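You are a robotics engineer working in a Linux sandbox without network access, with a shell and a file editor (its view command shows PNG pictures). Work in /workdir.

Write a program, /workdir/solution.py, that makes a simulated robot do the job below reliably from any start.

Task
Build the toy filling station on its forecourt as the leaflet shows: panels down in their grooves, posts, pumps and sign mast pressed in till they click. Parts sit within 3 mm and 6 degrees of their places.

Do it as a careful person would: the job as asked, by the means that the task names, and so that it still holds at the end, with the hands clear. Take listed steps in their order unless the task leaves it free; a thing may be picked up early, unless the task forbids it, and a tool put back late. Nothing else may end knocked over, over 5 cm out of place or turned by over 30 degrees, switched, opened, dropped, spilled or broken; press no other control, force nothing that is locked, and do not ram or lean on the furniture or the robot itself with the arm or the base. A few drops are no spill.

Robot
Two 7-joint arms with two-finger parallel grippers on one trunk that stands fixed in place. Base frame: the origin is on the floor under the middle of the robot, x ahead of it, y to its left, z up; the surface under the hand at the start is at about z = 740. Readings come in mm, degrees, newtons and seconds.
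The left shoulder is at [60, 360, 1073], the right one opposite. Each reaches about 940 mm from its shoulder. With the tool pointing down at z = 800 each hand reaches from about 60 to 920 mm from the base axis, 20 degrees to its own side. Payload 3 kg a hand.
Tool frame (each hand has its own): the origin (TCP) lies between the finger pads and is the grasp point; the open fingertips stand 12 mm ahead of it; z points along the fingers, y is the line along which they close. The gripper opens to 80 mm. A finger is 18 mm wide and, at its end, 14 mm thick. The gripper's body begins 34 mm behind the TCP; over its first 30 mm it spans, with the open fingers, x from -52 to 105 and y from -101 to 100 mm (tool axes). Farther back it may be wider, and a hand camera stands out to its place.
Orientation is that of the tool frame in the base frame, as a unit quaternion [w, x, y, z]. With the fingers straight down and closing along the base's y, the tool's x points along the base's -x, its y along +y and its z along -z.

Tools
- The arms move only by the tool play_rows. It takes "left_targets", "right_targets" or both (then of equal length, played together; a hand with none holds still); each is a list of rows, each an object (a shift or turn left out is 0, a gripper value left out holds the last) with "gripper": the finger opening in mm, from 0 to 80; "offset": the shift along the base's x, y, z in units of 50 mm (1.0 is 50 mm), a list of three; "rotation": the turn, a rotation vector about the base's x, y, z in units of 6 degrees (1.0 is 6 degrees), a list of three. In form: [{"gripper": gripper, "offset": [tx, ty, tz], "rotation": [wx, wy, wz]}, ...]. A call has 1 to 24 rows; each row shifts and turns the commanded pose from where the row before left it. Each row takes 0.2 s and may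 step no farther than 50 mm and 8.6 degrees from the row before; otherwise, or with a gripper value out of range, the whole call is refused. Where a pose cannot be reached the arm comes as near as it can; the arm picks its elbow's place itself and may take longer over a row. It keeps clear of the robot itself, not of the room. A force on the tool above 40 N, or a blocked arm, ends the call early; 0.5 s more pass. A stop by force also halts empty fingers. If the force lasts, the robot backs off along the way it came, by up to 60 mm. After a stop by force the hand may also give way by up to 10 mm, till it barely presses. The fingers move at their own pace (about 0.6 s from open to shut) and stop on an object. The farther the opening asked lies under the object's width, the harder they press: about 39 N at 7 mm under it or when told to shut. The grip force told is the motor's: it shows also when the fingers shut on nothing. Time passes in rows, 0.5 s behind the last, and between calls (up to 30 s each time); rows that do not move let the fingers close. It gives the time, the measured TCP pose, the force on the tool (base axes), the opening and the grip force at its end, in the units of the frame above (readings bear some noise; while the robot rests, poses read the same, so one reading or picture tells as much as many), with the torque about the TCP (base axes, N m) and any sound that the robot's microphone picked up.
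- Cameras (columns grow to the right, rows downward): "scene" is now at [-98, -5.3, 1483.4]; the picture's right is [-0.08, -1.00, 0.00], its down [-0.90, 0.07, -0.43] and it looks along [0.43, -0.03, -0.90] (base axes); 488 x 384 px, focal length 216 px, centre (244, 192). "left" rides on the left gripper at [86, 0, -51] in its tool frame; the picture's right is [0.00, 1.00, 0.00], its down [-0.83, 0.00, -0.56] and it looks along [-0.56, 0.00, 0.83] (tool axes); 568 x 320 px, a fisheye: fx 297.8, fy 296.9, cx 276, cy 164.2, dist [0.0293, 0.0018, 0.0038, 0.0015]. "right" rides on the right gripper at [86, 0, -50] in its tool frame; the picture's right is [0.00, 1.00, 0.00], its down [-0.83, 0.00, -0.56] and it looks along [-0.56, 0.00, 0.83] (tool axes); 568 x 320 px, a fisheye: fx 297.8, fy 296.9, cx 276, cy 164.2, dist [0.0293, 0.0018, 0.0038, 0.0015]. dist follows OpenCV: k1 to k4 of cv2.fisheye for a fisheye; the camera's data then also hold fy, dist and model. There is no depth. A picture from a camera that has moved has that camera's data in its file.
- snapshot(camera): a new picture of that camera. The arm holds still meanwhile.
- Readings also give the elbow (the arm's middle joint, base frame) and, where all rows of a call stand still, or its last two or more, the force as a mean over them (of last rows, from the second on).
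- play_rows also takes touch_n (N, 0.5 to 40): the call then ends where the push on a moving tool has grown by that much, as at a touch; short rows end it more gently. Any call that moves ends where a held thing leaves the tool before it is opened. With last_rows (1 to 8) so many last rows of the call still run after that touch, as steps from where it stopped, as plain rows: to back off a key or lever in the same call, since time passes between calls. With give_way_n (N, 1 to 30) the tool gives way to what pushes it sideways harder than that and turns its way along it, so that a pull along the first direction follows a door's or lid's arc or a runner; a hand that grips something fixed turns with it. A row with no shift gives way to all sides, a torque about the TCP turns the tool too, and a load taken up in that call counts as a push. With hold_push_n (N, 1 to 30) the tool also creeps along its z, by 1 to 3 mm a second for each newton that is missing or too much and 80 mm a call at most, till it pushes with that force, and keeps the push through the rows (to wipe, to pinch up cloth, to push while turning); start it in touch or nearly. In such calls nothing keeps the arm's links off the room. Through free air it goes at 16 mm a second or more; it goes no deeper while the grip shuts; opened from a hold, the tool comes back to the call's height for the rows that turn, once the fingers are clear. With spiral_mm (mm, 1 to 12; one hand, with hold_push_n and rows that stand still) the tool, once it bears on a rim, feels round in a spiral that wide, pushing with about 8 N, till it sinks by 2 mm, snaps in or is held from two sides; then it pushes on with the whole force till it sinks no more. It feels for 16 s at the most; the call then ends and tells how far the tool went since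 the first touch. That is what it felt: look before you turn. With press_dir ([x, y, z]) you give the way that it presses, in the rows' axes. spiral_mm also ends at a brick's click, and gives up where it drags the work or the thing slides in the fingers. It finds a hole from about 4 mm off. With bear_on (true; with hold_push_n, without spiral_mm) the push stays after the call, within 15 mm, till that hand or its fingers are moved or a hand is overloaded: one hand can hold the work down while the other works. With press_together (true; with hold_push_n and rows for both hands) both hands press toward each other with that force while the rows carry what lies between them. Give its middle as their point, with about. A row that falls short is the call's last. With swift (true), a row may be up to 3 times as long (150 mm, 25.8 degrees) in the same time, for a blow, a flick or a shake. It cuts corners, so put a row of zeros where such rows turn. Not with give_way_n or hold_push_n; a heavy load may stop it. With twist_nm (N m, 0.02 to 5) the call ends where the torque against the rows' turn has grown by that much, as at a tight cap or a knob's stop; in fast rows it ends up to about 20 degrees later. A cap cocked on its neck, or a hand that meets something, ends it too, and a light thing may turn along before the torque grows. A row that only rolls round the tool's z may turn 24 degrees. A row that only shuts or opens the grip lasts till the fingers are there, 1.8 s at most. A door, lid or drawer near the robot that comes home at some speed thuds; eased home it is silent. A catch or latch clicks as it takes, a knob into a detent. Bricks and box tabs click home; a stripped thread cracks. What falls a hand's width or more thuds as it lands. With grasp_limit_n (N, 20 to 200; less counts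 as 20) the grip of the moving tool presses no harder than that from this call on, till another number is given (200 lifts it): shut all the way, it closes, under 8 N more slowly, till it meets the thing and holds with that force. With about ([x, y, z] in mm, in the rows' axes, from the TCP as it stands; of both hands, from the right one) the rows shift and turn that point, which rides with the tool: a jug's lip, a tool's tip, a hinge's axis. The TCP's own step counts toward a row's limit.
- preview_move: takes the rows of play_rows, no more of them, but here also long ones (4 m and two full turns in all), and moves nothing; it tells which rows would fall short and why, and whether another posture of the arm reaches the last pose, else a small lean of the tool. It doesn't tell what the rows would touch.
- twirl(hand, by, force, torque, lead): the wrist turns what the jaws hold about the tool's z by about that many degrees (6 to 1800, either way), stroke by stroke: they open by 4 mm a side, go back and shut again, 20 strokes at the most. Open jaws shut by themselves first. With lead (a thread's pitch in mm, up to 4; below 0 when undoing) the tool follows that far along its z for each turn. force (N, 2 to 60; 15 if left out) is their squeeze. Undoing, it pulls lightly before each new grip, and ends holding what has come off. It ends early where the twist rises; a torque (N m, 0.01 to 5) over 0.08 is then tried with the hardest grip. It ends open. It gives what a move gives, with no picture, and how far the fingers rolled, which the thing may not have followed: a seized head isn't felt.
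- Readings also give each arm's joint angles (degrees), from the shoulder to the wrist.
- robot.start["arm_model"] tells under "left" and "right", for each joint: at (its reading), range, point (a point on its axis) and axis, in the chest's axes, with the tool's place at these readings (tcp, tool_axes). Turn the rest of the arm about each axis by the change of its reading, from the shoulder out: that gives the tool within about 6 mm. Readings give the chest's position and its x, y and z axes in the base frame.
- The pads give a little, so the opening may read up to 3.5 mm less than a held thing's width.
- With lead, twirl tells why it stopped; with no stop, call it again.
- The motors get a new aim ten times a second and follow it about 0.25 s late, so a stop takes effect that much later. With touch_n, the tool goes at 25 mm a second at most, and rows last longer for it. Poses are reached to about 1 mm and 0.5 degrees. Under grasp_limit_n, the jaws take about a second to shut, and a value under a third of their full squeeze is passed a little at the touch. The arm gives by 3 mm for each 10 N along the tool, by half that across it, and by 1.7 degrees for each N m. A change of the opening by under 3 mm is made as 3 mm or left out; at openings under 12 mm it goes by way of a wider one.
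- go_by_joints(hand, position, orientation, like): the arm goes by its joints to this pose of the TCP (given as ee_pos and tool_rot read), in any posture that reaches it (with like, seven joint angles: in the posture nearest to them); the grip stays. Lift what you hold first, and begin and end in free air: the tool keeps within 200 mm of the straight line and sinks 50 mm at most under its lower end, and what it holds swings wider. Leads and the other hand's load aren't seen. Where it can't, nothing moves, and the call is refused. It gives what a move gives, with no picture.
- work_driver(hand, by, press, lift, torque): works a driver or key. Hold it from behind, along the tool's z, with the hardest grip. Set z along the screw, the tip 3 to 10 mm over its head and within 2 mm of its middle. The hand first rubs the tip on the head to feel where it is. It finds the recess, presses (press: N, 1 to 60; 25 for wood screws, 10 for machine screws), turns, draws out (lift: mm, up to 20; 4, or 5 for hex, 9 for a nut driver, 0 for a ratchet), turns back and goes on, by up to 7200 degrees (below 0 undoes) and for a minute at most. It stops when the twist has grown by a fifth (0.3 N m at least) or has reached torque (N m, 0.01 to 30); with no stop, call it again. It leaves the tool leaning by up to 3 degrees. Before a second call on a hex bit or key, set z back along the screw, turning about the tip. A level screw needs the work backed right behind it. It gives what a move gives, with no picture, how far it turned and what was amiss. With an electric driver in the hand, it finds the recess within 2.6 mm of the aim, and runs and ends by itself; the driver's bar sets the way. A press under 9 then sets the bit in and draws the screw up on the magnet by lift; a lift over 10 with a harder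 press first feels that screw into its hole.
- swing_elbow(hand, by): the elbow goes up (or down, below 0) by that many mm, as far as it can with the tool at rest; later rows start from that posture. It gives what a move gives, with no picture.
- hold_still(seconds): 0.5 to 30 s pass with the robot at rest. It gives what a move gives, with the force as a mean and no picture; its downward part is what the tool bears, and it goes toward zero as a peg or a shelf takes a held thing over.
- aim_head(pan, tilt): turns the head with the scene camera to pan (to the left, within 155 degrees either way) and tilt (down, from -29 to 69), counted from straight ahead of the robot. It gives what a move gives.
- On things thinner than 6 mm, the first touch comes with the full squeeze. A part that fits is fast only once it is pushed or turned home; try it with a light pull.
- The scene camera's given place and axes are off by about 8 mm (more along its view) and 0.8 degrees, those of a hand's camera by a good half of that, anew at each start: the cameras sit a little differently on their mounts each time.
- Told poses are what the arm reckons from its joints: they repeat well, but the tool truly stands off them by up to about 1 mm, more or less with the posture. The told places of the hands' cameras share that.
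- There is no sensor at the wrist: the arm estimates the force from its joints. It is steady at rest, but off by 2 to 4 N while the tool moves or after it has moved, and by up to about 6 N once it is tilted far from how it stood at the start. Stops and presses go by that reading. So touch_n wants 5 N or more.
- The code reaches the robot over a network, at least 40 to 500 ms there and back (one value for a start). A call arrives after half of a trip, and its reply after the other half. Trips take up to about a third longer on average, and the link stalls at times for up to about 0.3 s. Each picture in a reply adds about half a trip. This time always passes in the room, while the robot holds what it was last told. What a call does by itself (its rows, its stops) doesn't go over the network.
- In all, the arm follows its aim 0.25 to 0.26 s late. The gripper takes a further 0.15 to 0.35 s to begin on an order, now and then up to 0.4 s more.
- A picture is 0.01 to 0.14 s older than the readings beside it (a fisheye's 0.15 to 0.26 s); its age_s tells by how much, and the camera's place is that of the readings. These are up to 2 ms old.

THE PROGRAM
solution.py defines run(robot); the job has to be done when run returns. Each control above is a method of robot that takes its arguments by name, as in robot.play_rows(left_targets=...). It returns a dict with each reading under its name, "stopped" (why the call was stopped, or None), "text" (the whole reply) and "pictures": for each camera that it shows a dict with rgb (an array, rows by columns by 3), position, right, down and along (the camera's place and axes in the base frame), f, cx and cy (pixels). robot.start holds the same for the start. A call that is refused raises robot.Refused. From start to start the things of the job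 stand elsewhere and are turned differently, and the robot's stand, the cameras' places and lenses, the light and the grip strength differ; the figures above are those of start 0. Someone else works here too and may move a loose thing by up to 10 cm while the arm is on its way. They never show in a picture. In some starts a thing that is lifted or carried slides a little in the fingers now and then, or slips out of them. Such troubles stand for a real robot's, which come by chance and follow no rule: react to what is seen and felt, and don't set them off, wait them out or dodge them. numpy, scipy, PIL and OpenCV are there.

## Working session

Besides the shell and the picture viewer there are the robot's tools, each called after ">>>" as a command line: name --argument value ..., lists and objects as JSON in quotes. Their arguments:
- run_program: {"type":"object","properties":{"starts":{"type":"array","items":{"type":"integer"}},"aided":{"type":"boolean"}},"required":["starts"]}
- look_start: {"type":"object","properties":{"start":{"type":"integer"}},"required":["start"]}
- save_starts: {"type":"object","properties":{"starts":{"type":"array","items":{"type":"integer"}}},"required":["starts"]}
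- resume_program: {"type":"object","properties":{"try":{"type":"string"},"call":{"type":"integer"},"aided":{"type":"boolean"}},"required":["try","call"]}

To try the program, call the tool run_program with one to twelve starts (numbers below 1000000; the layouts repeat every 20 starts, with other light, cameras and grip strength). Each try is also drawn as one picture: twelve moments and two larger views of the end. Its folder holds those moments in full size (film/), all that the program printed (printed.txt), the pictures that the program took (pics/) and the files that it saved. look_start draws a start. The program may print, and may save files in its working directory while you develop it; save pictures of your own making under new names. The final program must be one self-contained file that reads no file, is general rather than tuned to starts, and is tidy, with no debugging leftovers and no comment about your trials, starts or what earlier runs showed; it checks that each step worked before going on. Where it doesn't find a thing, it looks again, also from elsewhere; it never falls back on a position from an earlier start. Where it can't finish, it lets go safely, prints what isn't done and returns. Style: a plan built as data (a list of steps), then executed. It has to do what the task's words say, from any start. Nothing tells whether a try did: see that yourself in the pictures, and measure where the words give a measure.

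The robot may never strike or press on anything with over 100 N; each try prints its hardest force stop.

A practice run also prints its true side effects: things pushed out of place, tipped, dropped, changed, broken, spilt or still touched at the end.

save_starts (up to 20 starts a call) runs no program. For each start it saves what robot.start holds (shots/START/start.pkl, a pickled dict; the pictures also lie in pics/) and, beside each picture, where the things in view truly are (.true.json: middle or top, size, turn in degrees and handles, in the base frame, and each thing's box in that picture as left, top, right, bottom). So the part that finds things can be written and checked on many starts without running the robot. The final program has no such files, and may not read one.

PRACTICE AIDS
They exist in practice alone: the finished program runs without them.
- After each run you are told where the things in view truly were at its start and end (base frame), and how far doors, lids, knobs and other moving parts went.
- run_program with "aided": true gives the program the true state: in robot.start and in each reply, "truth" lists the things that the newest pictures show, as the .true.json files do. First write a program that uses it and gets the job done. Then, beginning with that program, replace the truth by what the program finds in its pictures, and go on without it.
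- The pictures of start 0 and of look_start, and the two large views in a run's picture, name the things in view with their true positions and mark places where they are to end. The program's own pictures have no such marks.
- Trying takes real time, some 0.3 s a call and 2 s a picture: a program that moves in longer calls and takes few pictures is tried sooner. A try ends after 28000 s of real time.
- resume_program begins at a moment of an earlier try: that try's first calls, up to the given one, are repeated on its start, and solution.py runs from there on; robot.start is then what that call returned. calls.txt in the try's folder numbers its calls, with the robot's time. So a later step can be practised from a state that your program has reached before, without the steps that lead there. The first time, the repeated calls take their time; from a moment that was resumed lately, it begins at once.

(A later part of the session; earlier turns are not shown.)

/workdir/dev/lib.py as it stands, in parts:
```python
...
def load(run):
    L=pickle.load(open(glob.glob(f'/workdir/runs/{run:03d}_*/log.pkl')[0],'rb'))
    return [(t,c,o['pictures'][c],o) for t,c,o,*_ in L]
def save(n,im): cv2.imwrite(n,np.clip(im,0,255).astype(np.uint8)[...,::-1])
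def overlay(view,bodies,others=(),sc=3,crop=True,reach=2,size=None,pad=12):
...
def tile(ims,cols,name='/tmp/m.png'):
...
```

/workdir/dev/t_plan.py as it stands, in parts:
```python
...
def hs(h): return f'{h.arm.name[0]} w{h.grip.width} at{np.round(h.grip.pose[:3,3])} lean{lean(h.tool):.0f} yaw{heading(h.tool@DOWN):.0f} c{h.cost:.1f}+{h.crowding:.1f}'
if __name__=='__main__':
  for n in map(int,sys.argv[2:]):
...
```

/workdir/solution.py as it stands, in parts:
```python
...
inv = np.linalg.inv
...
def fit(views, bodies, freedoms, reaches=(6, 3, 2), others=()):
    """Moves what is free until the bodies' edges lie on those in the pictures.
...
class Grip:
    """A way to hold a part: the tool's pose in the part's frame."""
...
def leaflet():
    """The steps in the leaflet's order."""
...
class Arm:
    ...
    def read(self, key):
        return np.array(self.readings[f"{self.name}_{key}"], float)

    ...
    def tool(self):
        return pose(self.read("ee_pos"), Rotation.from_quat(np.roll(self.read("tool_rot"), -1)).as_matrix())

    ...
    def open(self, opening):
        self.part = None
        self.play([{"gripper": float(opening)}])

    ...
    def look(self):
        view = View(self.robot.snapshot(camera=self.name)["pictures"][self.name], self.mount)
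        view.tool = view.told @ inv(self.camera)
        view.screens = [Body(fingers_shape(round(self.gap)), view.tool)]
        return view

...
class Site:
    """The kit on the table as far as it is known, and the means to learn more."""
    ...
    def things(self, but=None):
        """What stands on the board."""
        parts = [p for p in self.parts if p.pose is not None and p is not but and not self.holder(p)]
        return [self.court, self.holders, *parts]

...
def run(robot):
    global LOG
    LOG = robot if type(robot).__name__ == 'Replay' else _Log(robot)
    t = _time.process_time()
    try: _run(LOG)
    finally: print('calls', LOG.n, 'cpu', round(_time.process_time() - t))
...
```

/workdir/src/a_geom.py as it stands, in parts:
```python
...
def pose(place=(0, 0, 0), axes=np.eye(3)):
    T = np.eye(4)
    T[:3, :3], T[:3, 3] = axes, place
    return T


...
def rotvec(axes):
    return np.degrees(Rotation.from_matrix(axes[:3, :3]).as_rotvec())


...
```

>>> run_program --starts '[4]' --aided true

```text
start 4: the program ran to its end; ended at 723 s after 398 calls; force stops 0; side effects: none; picture: runs/010_start4/film.png
truly, at the start (base frame, mm): red door panel middle [500.0, 200.0, 782.0], turned -90.0 degrees; blue window panel middle [500.0, 300.0, 782.0], turned -90.0 degrees; yellow wall panel middle [585.0, 200.0, 782.0], turned -90.0 degrees; red shop roof middle [552.0, -426.0, 762.0], turned 14.0 degrees; black toy ramp middle [360.0, -260.0, 758.0], turned 97.0 degrees; grooved post middle [410.0, 175.0, 792.0], turned -90.0 degrees; grooved post middle [410.0, 230.0, 792.0], turned -90.0 degrees; grooved post middle [410.0, 285.0, 792.0], turned -90.0 degrees; grooved post middle [410.0, 340.0, 792.0], turned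 -90.0 degrees; red toy fuel pump middle [336.0, -138.0, 758.0], turned 95.0 degrees; green toy fuel pump middle [553.0, -204.0, 758.0], turned -86.0 degrees; yellow sign mast middle [454.0, -191.0, 755.0], turned -134.0 degrees; toy forecourt middle [505.0, -16.0, 755.0], turned -90.0 degrees; filling station kit board middle [490.0, -30.0, 752.0], turned -90.0 degrees; filling station leaflet middle [800.0, -83.0, 873.0], turned -83.0 degrees
truly, at the end (base frame, mm): red door panel middle [509.0, 56.0, 796.0], turned -90.0 degrees; blue window panel middle [545.0, 92.0, 796.0], turned 0.0 degrees; yellow wall panel middle [581.0, 55.0, 796.0], turned -90.0 degrees; red shop roof middle [545.0, 56.0, 847.0], turned 90.0 degrees; black toy ramp middle [360.0, -260.0, 758.0], turned 97.0 degrees; grooved post middle [581.0, 92.0, 796.0], turned -91.0 degrees; grooved post middle [581.0, 20.0, 796.0], turned -90.0 degrees; grooved post middle [509.0, 92.0, 797.0], turned -90.0 degrees; grooved post middle [509.0, 20.0, 796.0], turned -90.0 degrees; red toy fuel pump middle [527.0, -40.0, 784.0], turned 90.0 degrees; green toy fuel pump middle [543.0, -96.0, 787.0], turned 90.0 degrees; yellow sign mast middle [577.0, -96.0, 805.0], turned 90.0 degrees; red t-shirt middle [783.0, 452.0, 772.0], its own corners (two of the hem, then the upper outer ends) [[704.0, 447.0, 741.0], [776.0, 456.0, 741.0], [832.0, 353.0, 741.0], [728.0, 528.0, 741.0]], the middle of its top edge [866.0, 430.0, 745.0], 20% lying open
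  0.5  -1.46  0.27]
green pump 594.9
   [348] route 6.6s right w27.9 at[ 0. -8. 13.] z[ 0.3  0.  -0.9] yaw-176 c2.3+1.0 -> left w27.9 at[ 0.  0. 52.] z[ 0. -0. -1.] yaw-180 c1.7+0.6 meet [ 484.68 -179.87  911.7 ]
   [358] held 0.61 moved [ 0.22 -0.16  0.47 -0.    0.1   0.01] gap 27.4
   [358] route 2.3s  -> left w27.9 at[ 0.  0. 52.] z[ 0. -0. -1.] yaw-180 c1.7+0.6 meet [ 484.68 -179.87  911.7 ]
   [365] held 0.59 moved [ 0.04  0.03 -0.17  0.    0.13 -0.04] gap 27.1
   [365] refit_offered [0.14 0.12 0.52 0.06 0.03 0.13]
   [372] held 0.75 moved [-0.45  0.64 -0.03 -0.14 -0.34  0.06] gap 27.1
   [372] route 0.3s  -> left w27.9 at[-1.  1. 53.] z[ 0.  0. -1.] yaw-180 c0.9+0.5 
   [377] held 0.63 moved [-0.15 -0.03  0.12 -0.03 -0.02  0.02] gap 27.1
   [377] refit_forecourt 0.45 [ 1.11 -0.14  1.01  0.21 -0.18 -0.01]
   [380] play_rows stopped=stopped in row 4 (left hand): the force on the tool changed by as much as was asked; the commanded pose now lies on the row's line, as far along as the tool got heard=None
    enter h=8.9 off [ 0.3  -0.01] [0.35 0.37 0.19] F [ 0.7 -1.4  1.7] gap 27.1 stopped in row 4 (left hand): the force on the tool changed by as much as was asked; the commanded pose now lies on the row's line, as far along as the tool got
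   [382] held 0.20 moved [ 4.5  -0.    6.76  0.    0.31 -0.  ] gap 27.1
   [382] refit_forecourt 0.30 [ 1.27  0.01  1.28  0.12 -0.13  0.01]
    enter h=5.8 off [ 0.48 -0.09] [-0.5  -0.15 -0.29] F [0.2 0.7 2.9] gap 27.1 
    down h=2.9 off [ 0.78 -0.09] [-0.5  -0.15 -0.29] F [ 0.5 -1.8  4.7] gap 27.1 
    press h=2.7 off [ 1.18 -0.59] [ 0.07  0.19 -0.41] F [-1.4  2.3 18.5] gap 27.1 
    press h=2.7 off [ 1.28 -0.49] [-0.16  0.08 -0.4 ] F [-2.3  1.4 22.9] gap 27.1 
    press h=2.3 off [ 2.28 -1.19] [-0.38  0.08 -0.4 ] F [-1.7  2.2 27.9] gap 27.1 
    press h=2.1 off [ 2.78 -1.19] [-0.5   0.08 -0.4 ] F [-0.9  2.5 29.8] gap 27.1 
   [395] refit_forecourt 0.63 [0.45 0.09 1.03 0.49 0.07 0.08]
   sits 0.0 [ 0.  0. -0. -0.  0.  0.]
ramp 684.7
ramp: no way was found to hold it
ramp: no way was found to hold it
ramp: no way was found to hold it
ramp: no way was found to hold it
ramp: no way was found to hold it
ramp: no way was found to hold it
ramp: no way was found to hold it
ramp: no way was found to hold it
ramp: no way was found to hold it
ramp: no way was found to hold it
ramp: no way was found to hold it
ramp: no way was found to hold it
ramp: no way was found to hold it
ramp: no way was found to hold it
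calls 398 cpu 100
```

```bash
cd /workdir; cat > dev/show.sh <<'E'
sed -e 's/; the commanded pose now lies.*got//' -e 's/the force on the tool changed by as much as was asked/TOUCH/' -e 's/ heard=None//' -e 's/stopped=None//' $1/printed.txt | cut -c1-${2:-170}
E
sh dev/show.sh runs/010_start4 | grep -v "play_rows stopped\|route" | head -150; sh dev/show.sh runs/010_start4 | grep heard
```

```text
   [24] calibrate left [ 4.21 -0.1   1.13 -0.07  0.1   0.75] [505.2   -9.45 761.31   0.02   0.16 -90.02]
   [41] calibrate right [-2.79 -1.22 -5.48 -0.1   0.17 -0.3 ] [504.44  -9.84 760.72  -0.01   0.18 -89.92]
   [44] refit_lying roof 0.78 n=2 [ 551.4  -425.62  760.68] d=307
   [44] refit_lying sign mast 0.65 n=4 [ 452.18 -189.37  753.61] d=317
   [44] refit_lying green pump 0.48 n=6 [ 552.33 -204.66  756.58] d=302
   [44] refit_lying ramp 0.67 n=4 [ 359.65 -260.1   756.32] d=330
   [47] refit_lying red pump 0.65 n=6 [ 334.81 -137.5   756.6 ] d=331
   [47] refit_lying ramp 0.74 n=4 [ 359.04 -259.15  756.9 ] d=288
   [50] refit_lying ramp 0.56 n=1 [ 359.59 -259.1   756.99] d=356
   [55] refit_lying blue window 0.58 n=1 [500.53 301.02 781.11] d=261
   [60] refit_lying green pump 0.66 n=6 [ 552.61 -204.46  756.6 ] d=343
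post 1 106.9
   [72] held 0.87 moved [-0.    0.6   0.22  0.1  -0.16  0.05] gap 15.6
   [75] held 0.87 moved [ 0.14  0.02 -0.12  0.03 -0.04  0.02] gap 15.6
   [75] refit_forecourt 0.94 [-0.07 -0.   -0.23 -0.01  0.04  0.02]
    enter h=8.8 off [-0.25  0.19] [0.3  0.13 0.13] F [-1.8  0.4  0.5] gap 15.6 stopped in row 4 (left hand): TOUCH
   [80] held 0.87 moved [ 0.21 -0.   -0.06 -0.03 -0.17  0.01] gap 15.6
   [80] refit_forecourt 0.95 [-0.34  0.13 -0.02  0.03  0.04  0.1 ]
    enter h=9.5 off [0.61 0.01] [-0.01  0.01  0.07] F [-1.2  0.6  8.3] gap 15.6 
    spiral h=1.5 off [-2.08 -0.11] [-0.02 -1.14 -0.04] F [-0.9  0.6  3.3] gap 15.6 t: 148.2
left_ee_pos: [579.0, 92.1, 822.1]
left_tool_rot: [-0.08, -0.001, 0.997, 0.002]
left_ft_force: [-0.9, 0.6, 3.3]
left_mean force: [-0.66, -0.21, 8.57]
left_wrist_torque: [-0.05, 0.15, 0.03]
left_finger_gap: 15.6
left_grip_force: 42.9
left_joint angles: [16.0, 31.6, 10.8, 112.8, -2.6, 44.4, 27
    down h=1.6 off [-1.98 -0.11] [-0.01 -1.14  0.07] F [-1.1  0.5  2.3] gap 15.6 
    press h=1.0 off [-1.08 -0.61] [-0.02 -0.91 -0.04] F [-5.3  2.7 16.9] gap 15.6 
   [87] play_rows  heard=snap
    press h=0.1 off [-0.28 -0.31] [-0.14 -1.03 -0.03] F [-3.4  1.1 17.7] gap 15.6 
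   [92] refit_forecourt 0.94 [ 0.06 -0.27  0.08  0.03  0.02  0.15]
   sits 0.85 [ 0.27  0.04  0.77  0.44 -0.26 -0.4 ]
post 2 157.8
   [102] held 0.87 moved [-0.03  0.55 -0.57  0.19  0.24  0.03] gap 15.6
   [105] held 0.88 moved [ 0.15  0.07  0.46  0.08 -0.36 -0.  ] gap 15.6
   [105] refit_forecourt 0.94 [-0.08 -0.21  0.03 -0.01  0.02  0.2 ]
    enter h=4.6 off [-0.26  0.11] [0.3  0.01 0.01] F [-2.5  0.2  2.9] gap 15.6 
    down h=1.8 off [-0.15 -0.3 ] [0.3  0.01 0.01] F [-1.6 -0.2  3.3] gap 15.6 
    press h=1.5 off [ 0.75 -0.3 ] [-0.05  0.12 -0.07] F [-5.4  3.9 18.3] gap 15.6 
   [111] play_rows  heard=snap
    press h=0.6 off [ 0.15 -0.4 ] [-0.17 -0.22 -0.06] F [-6.5  5.7 20.1] gap 15.6 
   [116] refit_forecourt 0.94 [-0.17  0.24 -0.02  0.08 -0.03  0.12]
   sits 0.79 [ 0.13 -0.42  1.46  0.34 -0.18  0.12]
post 3 193.2
   [126] held 0.87 moved [-0.14  0.59  0.14  0.29 -0.14  0.06] gap 15.6
   [129] held 0.85 moved [ 0.11  0.03 -0.06  0.01 -0.09 -0.01] gap 15.6
   [129] refit_forecourt 0.96 [ 0.23  0.09  0.09 -0.02 -0.04  0.14]
    enter h=9.0 off [0.38 0.38] [-0.03  0.15 -0.15] F [0.3 0.2 2.4] gap 15.6 stopped in row 3 (left hand): TOUCH
   [134] held 0.88 moved [ 0.03  0.02 -0.1   0.03  0.02 -0.01] gap 15.6
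   [134] refit_forecourt 0.95 [0.15 0.38 0.11 0.01 0.   0.1 ]
    enter h=9.3 off [-0.07  0.17] [ 0.15 -0.03  0.12] F [-1.5 -0.6  1.5] gap 15.6 stopped in row 4 (left hand): TOUCH
    spiral h=1.1 off [ 0.34 -3.04] [ 2.1  -0.6   0.05] F [-1.1  5.6  8.6] gap 15.6 t: 243.0
left_ee_pos: [510.0, 88.6, 822.1]
left_tool_rot: [-0.086, -0.003, 0.996, 0.022]
left_ft_force: [-1.1, 5.6, 8.6]
left_mean force: [-1.06, 0.63, 8.98]
left_wrist_torque: [0.06, 0.15, -0.06]
left_finger_gap: 15.6
left_grip_force: 43.2
left_joint angles: [17.2, 25.0, 13.0, 124.6, -4.2, 41.0, 33
    down h=1.2 off [ 0.24 -3.04] [ 2.   -0.6   0.18] F [-0.9  5.2  6. ] gap 15.6 
   [140] play_rows  heard=snap
    press h=-0.3 off [ 0.24 -2.54] [ 1.78 -0.6   0.31] F [-5.5  9.4 21.7] gap 15.6 
   [145] refit_forecourt 0.94 [0.39 0.79 0.3  0.03 0.02 0.03]
   sits 0.84 [ 0.2  -0.41  1.53  0.5  -0.18 -0.02]
post 4 251.5
   [155] held 0.85 moved [-0.13  0.53 -0.71  0.34  0.03  0.07] gap 15.6
   [158] held 0.88 moved [-0.13  0.07 -0.4  -0.02  0.38 -0.  ] gap 15.6
   [158] refit_forecourt 0.92 [0.67 0.44 0.17 0.   0.02 0.03]
    enter h=5.8 off [-0.11 -0.03] [-0.    0.18 -0.17] F [-3.1 -0.2  3. ] gap 15.6 
    down h=2.7 off [-0.11 -0.14] [-0.12 -0.05 -0.16] F [-0.9 -0.3  3.8] gap 15.6 
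   [163] play_rows  heard=snap
    press h=1.6 off [-0.    0.16] [-0.12  0.29 -0.16] F [-4.8  3.6 20.5] gap 15.6 
   [168] refit_forecourt 0.92 [ 0.55  0.8   0.01  0.05 -0.    0.01]
   sits 0.82 [ 0.04  0.05  1.11  0.69 -0.13 -0.05]
yellow wall 287.0
   [178] held 0.76 moved [-0.55  0.45 -0.58 -0.15  0.06  0.05] gap 3.5
   [181] held 0.87 moved [-0.14 -0.01 -0.29  0.    0.18  0.15] gap 3.5
   [181] refit_forecourt 0.71 [ 0.35  0.63 -0.26  0.1   0.06 -0.02]
    enter h=64.4 off [-0.21 -0.42] [ 0.1  -0.38  0.17] F [ 1.2  0.3 -0.6] gap 3.5 
    down h=2.2 off [-0.32  0.2 ] [ 0.1  -0.38  0.25] F [ 0.5 -1.1  1.9] gap 3.5 
    press h=0.7 off [ 0.18 -0.71] [ 0.1  -0.38  0.17] F [-0.2  0.3  5.1] gap 3.5 
   [191] refit_forecourt 0.66 [-0.23  0.65 -0.24  0.12  0.05  0.05]
   sits 0.78 [ 0.39  0.17  1.17 -0.05  0.21  0.17]
blue window 322.3
   [201] held 0.68 moved [-5.28 -0.05  1.24  0.24 -2.92  0.19] gap 3.5
   [204] held 0.72 moved [-1.14 -0.27  2.17 -0.19  2.94  0.24] gap 3.5
   [204] refit_forecourt 0.90 [-0.37  0.3  -0.02  0.08 -0.03  0.06]
    enter h=72.4 off [ 0.4  -0.42] [-0.15  0.05 -0.01] F [-0.1  0.1  2.6] gap 3.5 stopped in row 5 (left hand): TOUCH
   [209] held 0.73 moved [ 0.94 -0.09  0.24 -0.34  4.74  0.36] gap 3.5
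   [209] refit_forecourt 0.93 [-0.13  0.26 -0.18  0.09 -0.    0.07]
    enter h=67.0 off [ 1.08 -0.54] [ 0.03  0.22 -0.14] F [2.5 0.4 6.6] gap 3.5 
    spiral h=-1.2 off [ 0.77 -0.87] [-0.41 -1.85 -0.04] F [1.3 0.3 2.7] gap 3.5 t: 362.6
left_ee_pos: [540.9, 92.1, 824.2]
left_tool_rot: [0.059, -0.007, 0.998, -0.005]
left_ft_force: [1.3, 0.3, 2.7]
left_mean force: [1.0, -0.21, 2.71]
left_wrist_torque: [-0.23, 0.13, 0.03]
left_finger_gap: 3.5
left_grip_force: 42.8
left_joint angles: [8.0, 24.9, 19.0, 129.9, -28.0, 22.4, 51.5]
    down h=1.5 off [ 0.57 -0.66] [-0.42 -2.31  0.07] F [ 2.6 -1.1 -0.2] gap 3.5 
    press h=-1.0 off [ 0.67 -0.97] [-0.42 -2.19  0.07] F [0.8 0.7 3.5] gap 3.5 
   [220] refit_forecourt 0.88 [-0.02  0.29 -0.01 -0.01  0.08 -0.  ]
   sits 0.77 [0.29 1.17 0.96 1.05 0.27 0.12]
red door 369.8
   [230] held 0.74 moved [-0.58  0.5  -0.69 -0.19  0.18  0.08] gap 3.5
   [233] held 0.84 moved [-0.    0.01 -0.15 -0.04  0.07  0.03] gap 3.5
   [233] refit_forecourt 0.83 [-0.15  0.39 -0.03  0.12  0.17  0.01]
    enter h=64.7 off [ 0.08 -0.12] [-0.09  0.14 -0.26] F [1.1 1.3 2.4] gap 3.5 
    down h=2.6 off [ 0.04 -0.13] [-0.09  0.14 -0.26] F [ 1.1 -0.4  0.1] gap 3.5 
    press h=0.8 off [ 0.14 -0.94] [-0.09 -0.18  0.22] F [ 2.  -1.3  4.2] gap 3.5 
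   [243] refit_forecourt 0.82 [-0.22  0.44  0.04  0.17  0.18  0.05]
   sits 0.8 [-0.22 -0.21  1.38 -0.02 -0.21  0.21]
roof 405.1
   [248] refit_lying green pump 0.59 n=1 [ 552.71 -203.43  756.67] d=292
   [255] held 0.76 moved [-0.56  0.16 -0.2   0.11  0.21 -0.07] gap 15.4
   [258] held 0.75 moved [ 0.14 -0.04 -0.12 -0.16 -0.07 -0.07] gap 15.4
   [258] refit_forecourt 0.81 [-0.61 -0.15 -0.08  0.01 -0.12 -0.01]
    enter h=4.0 off [0.49 0.4 ] [ 0.04 -0.06  0.06] F [-1.9 -1.9  2. ] gap 15.4 
    down h=2.2 off [0.29 0.3 ] [-0.04  0.02  0.06] F [ 0.2 -0.3  3.1] gap 15.4 
    press h=1.8 off [0.3 0.1] [0.45 0.19 0.06] F [-0.6  0.   7.8] gap 15.4 
   [268] refit_forecourt 0.73 [-1.25  0.22  1.25  0.4  -0.01 -0.14]
   sits 0.82 [ 0.07  0.05  0.21  0.91 -0.32  0.07]
sign mast 442.4
   [271] refit_lying ramp 0.55 n=1 [ 358.58 -259.46  757.07] d=219
   [278] held 0.43 moved [ 0.27 -0.03  0.13  0.01  0.08  0.  ] gap 13.1
   [285] held 0.41 moved [ 0.14 -0.01 -0.09 -0.    0.03  0.01] gap 13.1
   [285] refit_offered [ 1.99 -0.32 -2.99  0.03  0.27  0.21]
   [292] held 0.71 moved [ 1.33  0.7  -1.85  0.46  0.1   0.09] gap 13.6
   [297] held 0.76 moved [ 0.9  -0.02 -0.14 -0.1  -0.36 -0.06] gap 13.6
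   [297] refit_forecourt 0.79 [-0.24  0.13 -0.07  0.1   0.02 -0.01]
    enter h=6.2 off [-0.41 -0.1 ] [-0.03 -0.19 -0.4 ] F [0.3 0.2 3. ] gap 13.6 
    down h=2.8 off [-0.41 -0.31] [-0.03 -0.19 -0.4 ] F [1.7 0.2 5.6] gap 13.6 
    press h=2.5 off [ 0.49 -1.01] [ 0.13 -0.03 -0.32] F [-0.3  3.  16.2] gap 13.6 
    press h=2.4 off [ 0.49 -1.01] [ 0.05 -0.11 -0.32] F [-0.8  3.3 19.3] gap 13.6 
   [304] play_rows  heard=snap
    press h=1.5 off [ 0.39 -0.92] [-0.12 -0.11 -0.32] F [-2.4  5.6 22.7] gap 13.6 
   [309] refit_forecourt 0.80 [ 0.17  0.2  -0.03  0.16  0.08 -0.19]
   sits 0.82 [ 0.74  0.11 -0.56  0.11  0.53 -0.33]
red pump 519.3
   [312] refit_lying ramp 0.47 n=1 [ 361.95 -260.44  756.84] d=206
   [319] held 0.58 moved [ 2.08  0.67 -1.6  -0.    2.04  0.01] gap 27.4
   [326] held 0.60 moved [ 0.04  0.09 -0.07 -0.03  0.1   0.03] gap 27.6
   [326] refit_offered [-0.42  0.82 -1.83  1.37 -0.02  0.33]
   [333] held 0.66 moved [-0.06  0.02 -0.08  0.21 -0.34  0.01] gap 19.1
   [338] held 0.62 moved [ 0.19 -0.16  0.09 -0.12  0.01 -0.  ] gap 19.1
   [338] refit_forecourt 0.82 [-0.25  0.03  0.32  0.06 -0.27 -0.05]
   [87] play_rows  heard=snap
   [111] play_rows  heard=snap
   [140] play_rows  heard=snap
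   [163] play_rows  heard=snap
   [213] play_rows stopped=stopped in row 1 (left hand): it sank and bears again, or is held from two sides; the commanded pose is now the measured one heard=pop
   [304] play_rows  heard=snap
   [343] play_rows  heard=snap
```

View /workdir/runs/010_start4/film.png

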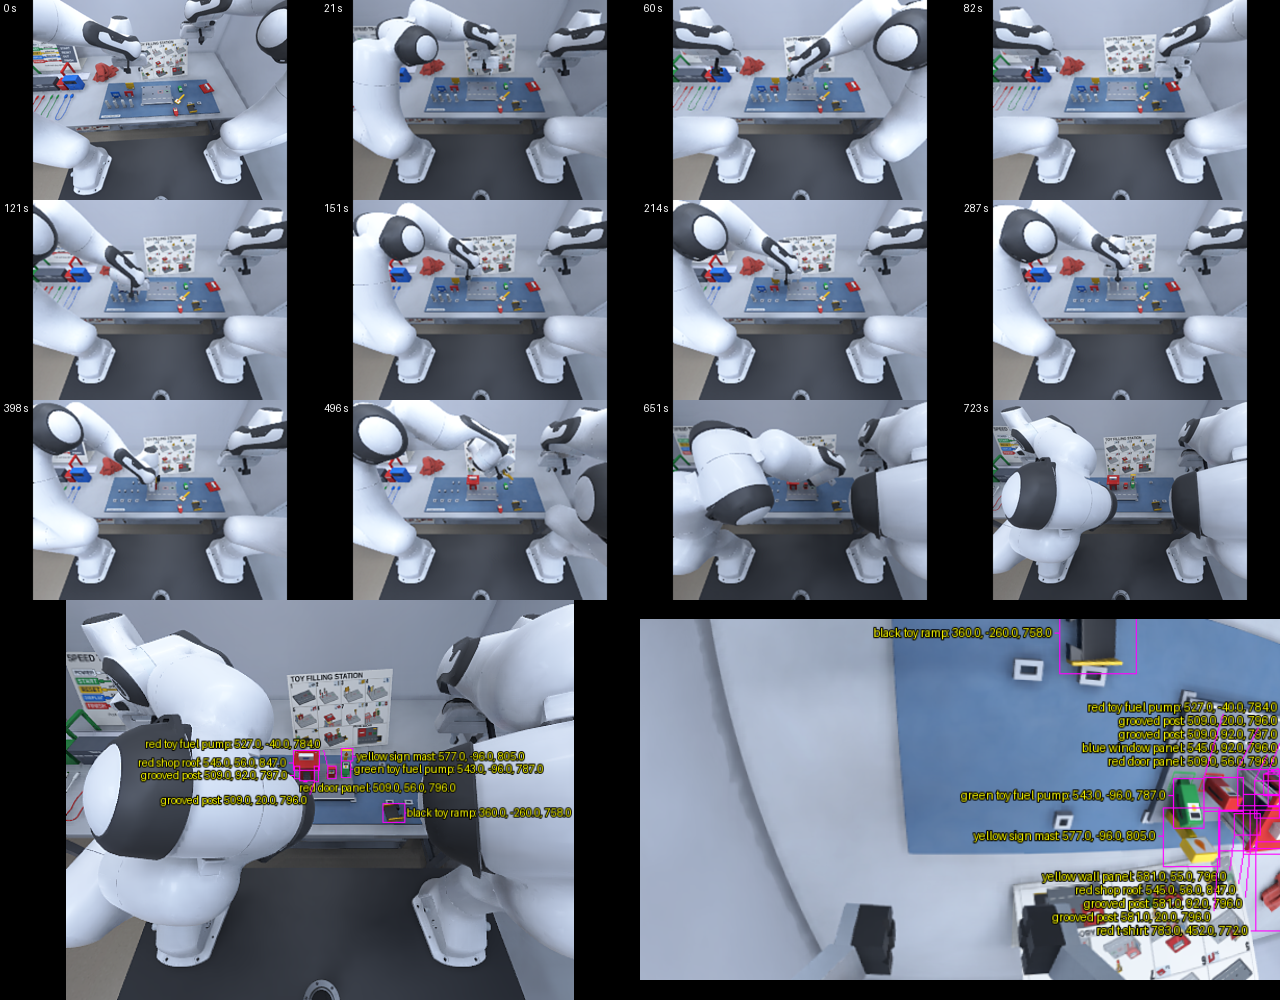

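```bash
cd /workdir; cat > dev/replay.py <<'E'
"""Replays a run's own solution.py against its log; keeps views and bodies at each fit."""
import pickle, glob, sys, copy, io, contextlib, numpy as np, cv2
def calls(run):
    d=glob.glob(f'/workdir/runs/{run}*')[0]; f=open(d+'/log.pkl','rb'); out=[]
    try:
        while True: out.append(pickle.load(f))
    except EOFError: pass
    return d,out
def decode(o):
    o=dict(o)
    if o.get('pictures'): o['pictures']={c:{**p,'rgb':cv2.imdecode(p['rgb'],1)} for c,p in o['pictures'].items()}
    return o
class End(BaseException): pass
class Replay:
    class Refused(Exception): pass
    def __init__(s,log,stop): s.log=log; s.n=0; s.start=decode(log[0][2]); s.stop=stop
    def __getattr__(s,name):
        def call(**kw):
            s.n+=1
            if s.n>=len(s.log) or s.n>s.stop: raise End()
            assert s.log[s.n][0]==name,(s.n,name,s.log[s.n][0])
            if s.log[s.n][2].get('truth'): s.truth=s.log[s.n][2]['truth']
            return decode(s.log[s.n][2])
        return call
def extract(run):
    """Saves, for each picture, the state of the world before it and before the next call."""
    d,log=calls(run); G={'__name__':'sol'}; exec(compile(open(d+'/solution.py').read(),'sol','exec'),G)
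    R=Replay(log,10**9); rec={}; sites=[]
    init=G['Site'].__init__
    def i2(s,*a): init(s,*a); sites.append(s)
    G['Site'].__init__=i2
    def state():
        s=sites[0]
        return dict(court=s.court.pose,ground=s.ground.pose,parts=[(p.pose,p.placed) for p in s.parts],
            arms={a.name:dict(mount=a.mount,camera=a.camera,forecourt=a.forecourt,part=a.part and s.parts.index(a.part),grip=a.grip and (a.grip.pose,a.grip.width),gap=a.gap,tool=a.tool) for a in s.arms})
    ga=Replay.__getattr__
    def g2(s,name):
        c=ga(s,name)
        def call(**kw):
            if sites and (name=='snapshot' or log[s.n][0]=='snapshot'): rec[s.n]=state()
            return c(**kw)
        return call
    Replay.__getattr__=g2
    with contextlib.redirect_stdout(io.StringIO()):
        try: G['run'](R)
        except End: pass
    pickle.dump(rec,open(d+'/states.pkl','wb'))
if __name__=='__main__': extract(sys.argv[1])
E
cat >> dev/lib.py <<'E'

import sys; sys.path.insert(0,'/workdir/dev'); import replay as RP
class Fake:
    def __init__(s,st): s.start=st
class Run:
    def __init__(s,run):
        s.d,s.log=RP.calls(run); s.states=pickle.load(open(s.d+'/states.pkl','rb'))
        s.snaps=[i for i,c in enumerate(s.log) if c[0]=='snapshot']
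    def site(s,n,after=True):
        st=s.states[n if after else n-1]; site=Site(Fake(RP.decode(s.log[0][2])),leaflet())
        site.court.pose=st['court']; site.ground.pose=site.holders.pose=site.backdrop.pose=st['ground']
        if st['ground'] is not None: site.ceiling=st['ground'][2,3]+115
        for p,(T,pl) in zip(site.parts,st['parts']): p.pose,p.placed=T,pl
        k=max(i for i in range(n) if 'left_ee_pos' in s.log[i][2]); site.left.readings.update(s.log[k][2])
        for a in site.arms:
            A=st['arms'][a.name]; a.mount,a.forecourt=A['mount'],A['forecourt']
            a.part=None if A['part'] is None else site.parts[A['part']]; a.grip=A['grip'] and Grip(*A['grip'])
        arm=site.left if s.log[n][1]['camera']=='left' else site.right
        view=s.view(site,n)
        if arm.part: arm.part.pose=view.tool@inv(arm.grip.pose)
        return site,arm,view
    def view(s,site,n):
        arm=site.left if s.log[n][1]['camera']=='left' else site.right
        site.robot.snapshot=lambda camera: RP.decode(s.log[n][2])
        return arm.look()
    def show(s,n,which=None,sc=2,pad=25,after=True):
        site,arm,view=s.site(n,after); al=site.things()+[a.part for a in site.arms if a.part]
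        B=[site.parts[i] for i in which] if which is not None else [b for b in al if b is not site.holders]
        im=overlay(view,B,[b for b in al if b not in B],sc=sc,pad=pad,crop=which is not None); cv2.putText(im,str(n),(2,14),0,.5,(255,255,0),1); return im
E
time python dev/replay.py 010; python - <<'E'
exec(open('dev/lib.py').read())
R=Run('010'); print(R.snaps)
tile([R.show(n,w,sc=3,pad=14) for n,w in ((75,[0]),(92,[0]),(201,[5]),(204,[5]),(278,[8]),(377,[10]))],3)
E
```

```text
[6, 9, 12, 15, 18, 21, 24, 29, 32, 35, 38, 41, 44, 47, 50, 55, 60, 65, 72, 75, 80, 92, 95, 102, 105, 116, 119, 126, 129, 134, 145, 148, 155, 158, 168, 171, 178, 181, 191, 194, 201, 204, 209, 220, 223, 230, 233, 243, 248, 255, 258, 268, 271, 278, 284, 285, 292, 297, 309, 312, 319, 325, 326, 333, 338, 348, 351, 358, 364, 365, 372, 377, 382, 395]
(1167, 629, 3)
real	1m25.041s
user	1m24.839s
sys	0m0.208s
```

View /tmp/m.png

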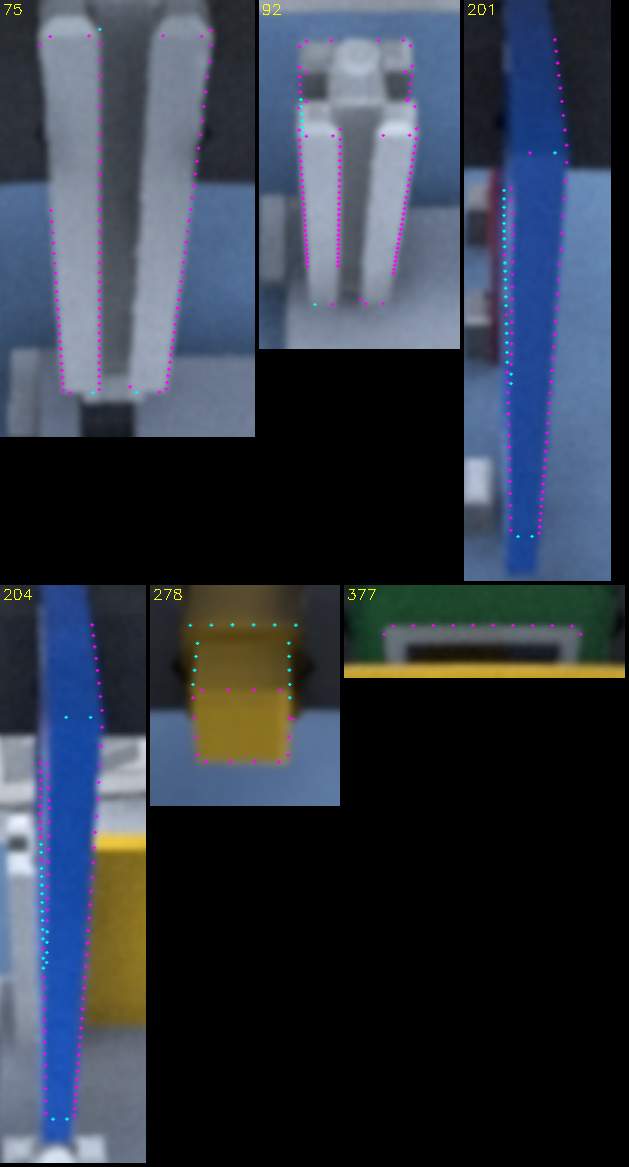

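```bash
cd /workdir; cat > /tmp/d.py <<'E'
exec(open('/workdir/dev/lib.py').read())
d,log=RP.calls('010')
def T(o,h): return pose(o[h+'_ee_pos'],Rotation.from_quat(np.roll(o[h+'_tool_rot'],-1)).as_matrix())
last=log[0][2]
for i,(n,kw,o) in enumerate(log):
    if n=='play_rows':
        h='left' if 'left_targets' in kw else 'right'; rows=kw[h+'_targets']
        dp=sum(np.array(r.get('offset',[0,0,0]))*50 for r in rows); dr=sum(np.array(r.get('rotation',[0,0,0]))*6 for r in rows)
        if any(a<=i<=b for a,b in ((74,84),(104,109),(128,137),(157,161),(180,185),(232,237),(257,262),(296,301))):
            A,B=T(last,h),T(o,h); e=(B-A)[:3,3]-dp; er=rotvec(B@inv(A))-dr
            print(i,len(rows),'cmd',dp.round(1),dr.round(1),'err',e.round(1),er.round(2),'tip',(e+np.cross(np.radians(er),[0,0,-69]))[:2].round(2),'F',o[h+'_ft_force'],'S' if o['stopped'] else '')
    if 'left_ee_pos' in o: last=o
print(log[84][2]['text'][-900:])
for i in range(330,398,3):
    o=log[i][2]
    if 'left_elbow' in o: print(i,log[i][0],np.round(o['left_joint angles']),np.round(o['right_joint angles']))
E
python /tmp/d.py; grep -c go_by runs/010_start4/calls.txt
```

```text
74 7 cmd [ -1.1  -0.5 -97.1] [ 0.  -0.3  0.5] err [-0.5 -0.   0.2] [-0.08  0.04  0.1 ] tip [-0.54 -0.1 ] F [-0.6, -0.7, 0.7] 
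76 3 cmd [ 1.5  0.3 -9.8] [ 0.2 -0.  -0.2] err [ 0.2 -0.3 -0.9] [-0.16  0.13  0.17] tip [ 0.08 -0.48] F [0.0, -0.1, 1.4] 
77 2 cmd [-0.2  0.3 -5.1] [ 0.2 -0.1 -0.2] err [ 0.2 -0.3  0.2] [ 0.3  -0.44  0.13] tip [0.77 0.06] F [0.0, 1.2, 0.0] 
78 4 cmd [-0.3  0.3 -6.2] [-0.3  0.4 -0.1] err [-0.2  0.2  3.1] [0.3  0.13 0.14] tip [-0.4   0.54] F [-1.8, 0.4, 0.5] S
79 6 cmd [ 0.3 -0.2 14.9] [-0.3 -0.1 -0.1] err [0.  0.3 0.3] [-0.21  0.02 -0.4 ] tip [0.   0.07] F [-0.4, 0.6, 0.9] 
81 2 cmd [ 0.1  0.1 -6.2] [0.2 0.1 0.5] err [-0.5  0.2 -0.4] [-0.13  0.01  0.08] tip [-0.51  0.08] F [1.3, 1.2, 3.3] 
82 2 cmd [ 0.5 -0.2 -5.6] [ 0.1 -0.  -0.1] err [ 0.1 -1.   0.2] [-0.13 -0.11  0.08] tip [ 0.24 -1.14] F [0.4, 0.1, 1.8] 
83 4 cmd [-0.1  1.  -6.2] [ 0.1  0.1 -0.1] err [0.6 0.  3.8] [-0.01  0.01  0.07] tip [ 0.6  -0.01] F [-1.2, 0.6, 8.3] 
84 1 cmd [0 0 0] [0 0 0] err [-2.7 -0.1 -8. ] [-0.01 -1.15 -0.12] tip [-1.31 -0.11] F [-0.9, 0.6, 3.3] S
104 7 cmd [ -0.8   0.6 -95.9] [-0.3 -0.2 -0.2] err [-0.6  0.1  0.1] [-0.12 -0.16 -0.38] tip [-0.38 -0.05] F [-0.3, -0.2, 1.1] 
106 3 cmd [ 0.9  0.1 -9.8] [0.2 0.6 0.4] err [ 0.6 -0.3  0.2] [-0.27  0.01  0.06] tip [ 0.61 -0.59] F [-0.5, -1.1, 2.6] 
107 3 cmd [-0.6  0.3 -6.2] [ 0.3 -0.  -0.1] err [0.2 0.  0.3] [0.3  0.01 0.01] tip [0.22 0.38] F [-0.1, 0.2, 1.4] 
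108 4 cmd [-0.2 -0.  -6.3] [-0.3 -0.  -0. ] err [-0.3  0.1 -1.1] [0.3  0.01 0.01] tip [-0.27  0.47] F [-2.5, 0.2, 2.9] 
109 1 cmd [ 0.   0.  -3.1] [-0. -0. -0.] err [ 0.1 -0.4  0.3] [0. 0. 0.] tip [ 0.1 -0.4] F [-1.6, -0.2, 3.3] 
128 7 cmd [ -0.8  -0.3 -96.6] [0.2 0.1 0.4] err [-0.3  0.1 -0.7] [-0.12  0.11  0.1 ] tip [-0.43 -0.06] F [0.1, -0.8, 3.0] 
130 3 cmd [ 0.3 -0.5 -9.3] [ 0.1  0.1 -0.1] err [-0.5 -0.2  0.2] [-0.13 -0.08  0.09] tip [-0.44 -0.36] F [0.9, 0.4, 3.3] 
131 3 cmd [ 0.5  0.2 -6.2] [ 0.1  0.1 -0.1] err [ 0.4 -0.  -0.1] [ 0.34 -0.08  0.16] tip [0.47 0.39] F [0.7, 0.6, 0.8] 
132 3 cmd [-0.4  0.  -5.9] [-0.3  0.1 -0.2] err [0.4 0.4 3.3] [-0.03  0.15 -0.15] tip [0.21 0.34] F [0.3, 0.2, 2.4] S
133 6 cmd [-0.4 -0.4 14.7] [ 0.  -0.1  0.1] err [ 0.4 -0.   0.4] [-0.03  0.15 -0.15] tip [ 0.17 -0.04] F [-1.0, 1.0, 2.2] 
135 2 cmd [-0.   0.  -6.4] [ 0.1 -0.2  0.1] err [-0.6 -0.8 -0.3] [ 0.15 -0.03  0.12] tip [-0.55 -0.63] F [-0.7, 0.0, 1.8] 
136 2 cmd [ 0.6  0.8 -5.7] [-0.2  0.  -0.1] err [-0.2  0.3  0.5] [ 0.15 -0.03  0.12] tip [-0.14  0.46] F [0.2, -0.6, 1.9] 
137 4 cmd [ 0.2 -0.3 -6.5] [-0.2  0.  -0.1] err [-0.1  0.2  3.6] [ 0.15 -0.03  0.12] tip [-0.03  0.35] F [-1.5, -0.6, 1.5] S
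157 7 cmd [  0.2  -0.1 -96.1] [-0.1  0.1 -0. ] err [-0.4  0.3 -0.3] [ 0.11 -0.05  0.04] tip [-0.37  0.39] F [0.3, -0.3, 1.9] 
159 3 cmd [ -0.1  -0.6 -10.2] [-0.1 -0.3 -0.1] err [ 0.4 -0.4  0.7] [0.13 0.29 0.05] tip [ 0.02 -0.25] F [-0.6, 0.6, 1.5] 
160 3 cmd [-0.4  0.4 -6.7] [-0.1 -0.3 -0.1] err [-0.2  0.3 -0.5] [-0.33 -0.17  0.09] tip [-0.02 -0.11] F [-0.2, -0.7, 3.5] 
161 3 cmd [ 0.2 -0.3 -5.5] [ 0.3  0.2 -0.1] err [-0.1 -0.   0.1] [-0.    0.18 -0.17] tip [-0.33 -0.03] F [-3.1, -0.2, 3.0] 
180 4 cmd [  0.4  -0.6 -27.7] [0.1 0.2 0.2] err [-0.1 -0.4 -0.1] [-0.02  0.21  0.29] tip [-0.33 -0.43] F [1.2, -0.2, 2.3] 
182 3 cmd [ -0.2   0.6 -10.3] [-0.1 -0.3 -0.2] err [ 0.3 -0.7  0.1] [-0.06 -0.22  0.25] tip [ 0.55 -0.76] F [-0.6, 0.7, 0.3] 
183 3 cmd [-0.3  0.7 -6.1] [ 0.1  0.2 -0.3] err [-0.1  0.3  0.7] [-0.06  0.27 -0.32] tip [-0.43  0.22] F [1.5, -0.6, 0.9] 
184 4 cmd [ 0.1 -0.3 -6.7] [ 0.1 -0.3  0.3] err [-0.2 -0.4 -0.4] [ 0.1  -0.38  0.17] tip [ 0.24 -0.3 ] F [1.2, 0.3, -0.6] 
185 16 cmd [  0.    0.  -62.9] [ 0.  0. -0.] err [-0.1  0.8  0.7] [-0.    0.    0.08] tip [-0.1  0.8] F [0.5, -1.1, 1.9] 
232 4 cmd [ -0.8   0.1 -27.8] [-0.1 -0.   0.1] err [-0.5  0.2  0.2] [-0.07  0.04 -0.22] tip [-0.52  0.11] F [1.7, 0.1, 1.3] 
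234 3 cmd [  0.2  -0.2 -10.3] [ 0.1 -0.1  0.3] err [-0.2 -0.1 -0.5] [-0.01 -0.43  0.3 ] tip [ 0.3  -0.07] F [1.3, -0.8, 1.4] 
235 2 cmd [ 0.2  0.1 -5.5] [ 0.   0.4 -0.3] err [ 0.7 -0.1  0.6] [-0.09  0.14 -0.26] tip [ 0.52 -0.19] F [2.4, 0.7, 0.6] 
236 4 cmd [-0.7  0.1 -6.6] [ 0.1 -0.1  0.3] err [ 0.1 -0.1 -0.1] [-0.09  0.14 -0.26] tip [-0.09 -0.23] F [1.1, 1.3, 2.4] 
237 16 cmd [  0.    0.  -63.2] [-0. -0. -0.] err [0.  0.3 1.1] [ 0.  0. -0.] tip [-0.   0.3] F [1.1, -0.4, 0.1] 
257 3 cmd [ -1.3   0.8 -18.7] [-0.4 -0.1 -0.2] err [-0.5 -0.4  0.5] [0.08 0.06 0.13] tip [-0.56 -0.29] F [0.0, 0.3, 1.3] 
259 3 cmd [ -0.6   1.2 -11.8] [-0.4 -0.  -0.1] err [-0.3 -0.   0. ] [-0.04  0.03 -0.42] tip [-0.36 -0.05] F [-1.0, -0.1, 0.8] 
260 3 cmd [ 0.3  0.  -6. ] [ 0.  -0.   0.4] err [0.6 0.3 0.2] [-0.12  0.11  0.06] tip [0.45 0.15] F [0.3, -0.4, 2.0] 
261 4 cmd [-0.6 -0.3 -6.2] [ 0.1 -0.1 -0.1] err [0.5 0.4 0. ] [ 0.04 -0.06  0.06] tip [0.56 0.45] F [-1.9, -1.9, 2.0] 
262 1 cmd [ 0.   0.  -2.5] [0. 0. 0.] err [-0.2 -0.1  0.7] [-0.08  0.08 -0.  ] tip [-0.3 -0.2] F [0.2, -0.3, 3.1] 
296 7 cmd [ -0.2   1.  -95.6] [ 0.  -0.1  0. ] err [-0.1  0.7  0.3] [-0.12 -0.31  0.13] tip [0.32 0.53] F [1.6, 0.6, 0.8] 
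298 3 cmd [  1.3  -2.2 -11.5] [ 0.5  0.7 -0.2] err [-0.2  0.3  0. ] [ 0.04 -0.11  0.09] tip [-0.07  0.38] F [2.0, 0.4, -0.7] 
299 3 cmd [ 0.2 -0.3 -6. ] [-0.   0.1 -0.1] err [ 0.5 -0.3 -0.3] [0.04 0.37 0.09] tip [ 0.05 -0.24] F [3.2, -1.3, 2.3] 
300 3 cmd [-0.5  0.3 -5.7] [-0.  -0.4 -0.1] err [-0.4 -0.1  0.4] [-0.04 -0.19 -0.4 ] tip [-0.17 -0.15] F [0.3, 0.2, 3.0] 
301 2 cmd [ 0.   0.  -4.7] [-0. -0.  0.] err [ 0.  -0.2  1.3] [0. 0. 0.] tip [ 0.  -0.2] F [1.7, 0.2, 5.6] 
left_wrist_torque: [-0.05, 0.15, 0.03]
left_finger_gap: 15.6
left_grip_force: 42.9
left_joint angles: [16.0, 31.6, 10.8, 112.8, -2.6, 44.4, 27.8]
left_elbow: [281.2, 280.0, 1300.0]
right_ee_pos: [430.9, -399.7, 1036.1]
right_tool_rot: [0.003, -0.002, 1.0, -0.003]
right_ft_force: [-0.7, 1.6, 0.4]
right_mean force: [-0.56, 1.08, -0.05]
right_wrist_torque: [-0.11, -0.03, -0.02]
right_finger_gap: 80.0
right_grip_force: 0.1
right_joint angles: [-5.1, -28.9, -0.9, 152.9, -0.8, 55.7, -5.6]
right_elbow: [-20.0, -353.8, 1389.9]
left joints allow a turn about the tool's z of: [270.0, -130.0]
the left tool went since the first touch: [-2.6, 0.0, -8.0]
chest position: [0.0, 0.0, 1073.1]
chest axes: [[1.0, 0.0, 0.0], [0.0, 1.0, 0.0], [0.0, 0.0, 1.0]]
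head pan, tilt: [0.0, 55.0]
stopped in row 1 (left hand): it sank and bears again, or is held from two sides; the commanded pose is now the measured one
330 play_rows [ -9.  48.  63. 121.  19.   0. -78.] [-23.  -3.  29. 146.  69.  57. -46.]
336 play_rows [-138.   41.  134.  151.  -32.   64.   20.] [ -1.  16.  37. 122. -14.  45. -46.]
339 play_rows [-138.   41.  134.  151.  -32.   64.   20.] [  4.  29.  29. 123. -25.  34. -38.]
342 play_rows [-138.   41.  134.  151.  -32.   64.   20.] [  6.  31.  28. 122. -27.  33. -38.]
345 play_rows [-138.   41.  134.  151.  -32.   64.   20.] [  6.  31.  27. 122. -27.  33. -37.]
354 play_rows [-138.   41.  134.  151.  -32.   64.   20.] [ -6.  34.  14. 128. -94.   7. -87.]
357 play_rows [-137.   41.  134.  151.  -32.   64.   20.] [ -14.   21.   23.  137.  -68.    9. -111.]
360 play_rows [-79.  10. 128. 139.  -5.  13.  -8.] [ -14.   21.   23.  137.  -68.    9. -111.]
363 play_rows [-82. -22. 136. 122.  71.  16. -64.] [ -36.   11.   48.  136.   32.   52. -131.]
366 play_rows [-86. -30. 140. 115.  79.  17. -68.] [ -36.   11.   48.  136.   32.   52. -131.]
369 play_rows [-86. -30. 140. 115.  80.  17. -70.] [ -36.   11.   48.  136.   32.   52. -132.]
375 play_rows [ -85.  -46.  117.  100.   46.   64. -162.] [-56. -42.  47. 151.  33.  65. -33.]
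378 play_rows [ -89.  -54.  126.  100.   54.   55. -166.] [-56. -42.  47. 151.  33.  65. -33.]
381 play_rows [ -89.  -54.  125.  100.   53.   56. -166.] [-56. -42.  47. 151.  33.  65. -33.]
384 play_rows [ -89.  -54.  126.  100.   53.   55. -165.] [-56. -42.  47. 151.  33.  65. -33.]
387 play_rows [ -90.  -55.  126.  100.   54.   55. -166.] [-56. -42.  47. 151.  33.  65. -33.]
390 play_rows [ -90.  -55.  127.   99.   54.   55. -166.] [-56. -42.  47. 151.  33.  65. -33.]
393 play_rows [ -89.  -53.  125.  101.   53.   56. -166.] [-56. -42.  47. 151.  33.  65. -33.]
396 play_rows [-65. -61.  62. 152.  53.  71. -54.] [-56. -42.  47. 151.  33.  64. -33.]
0
```

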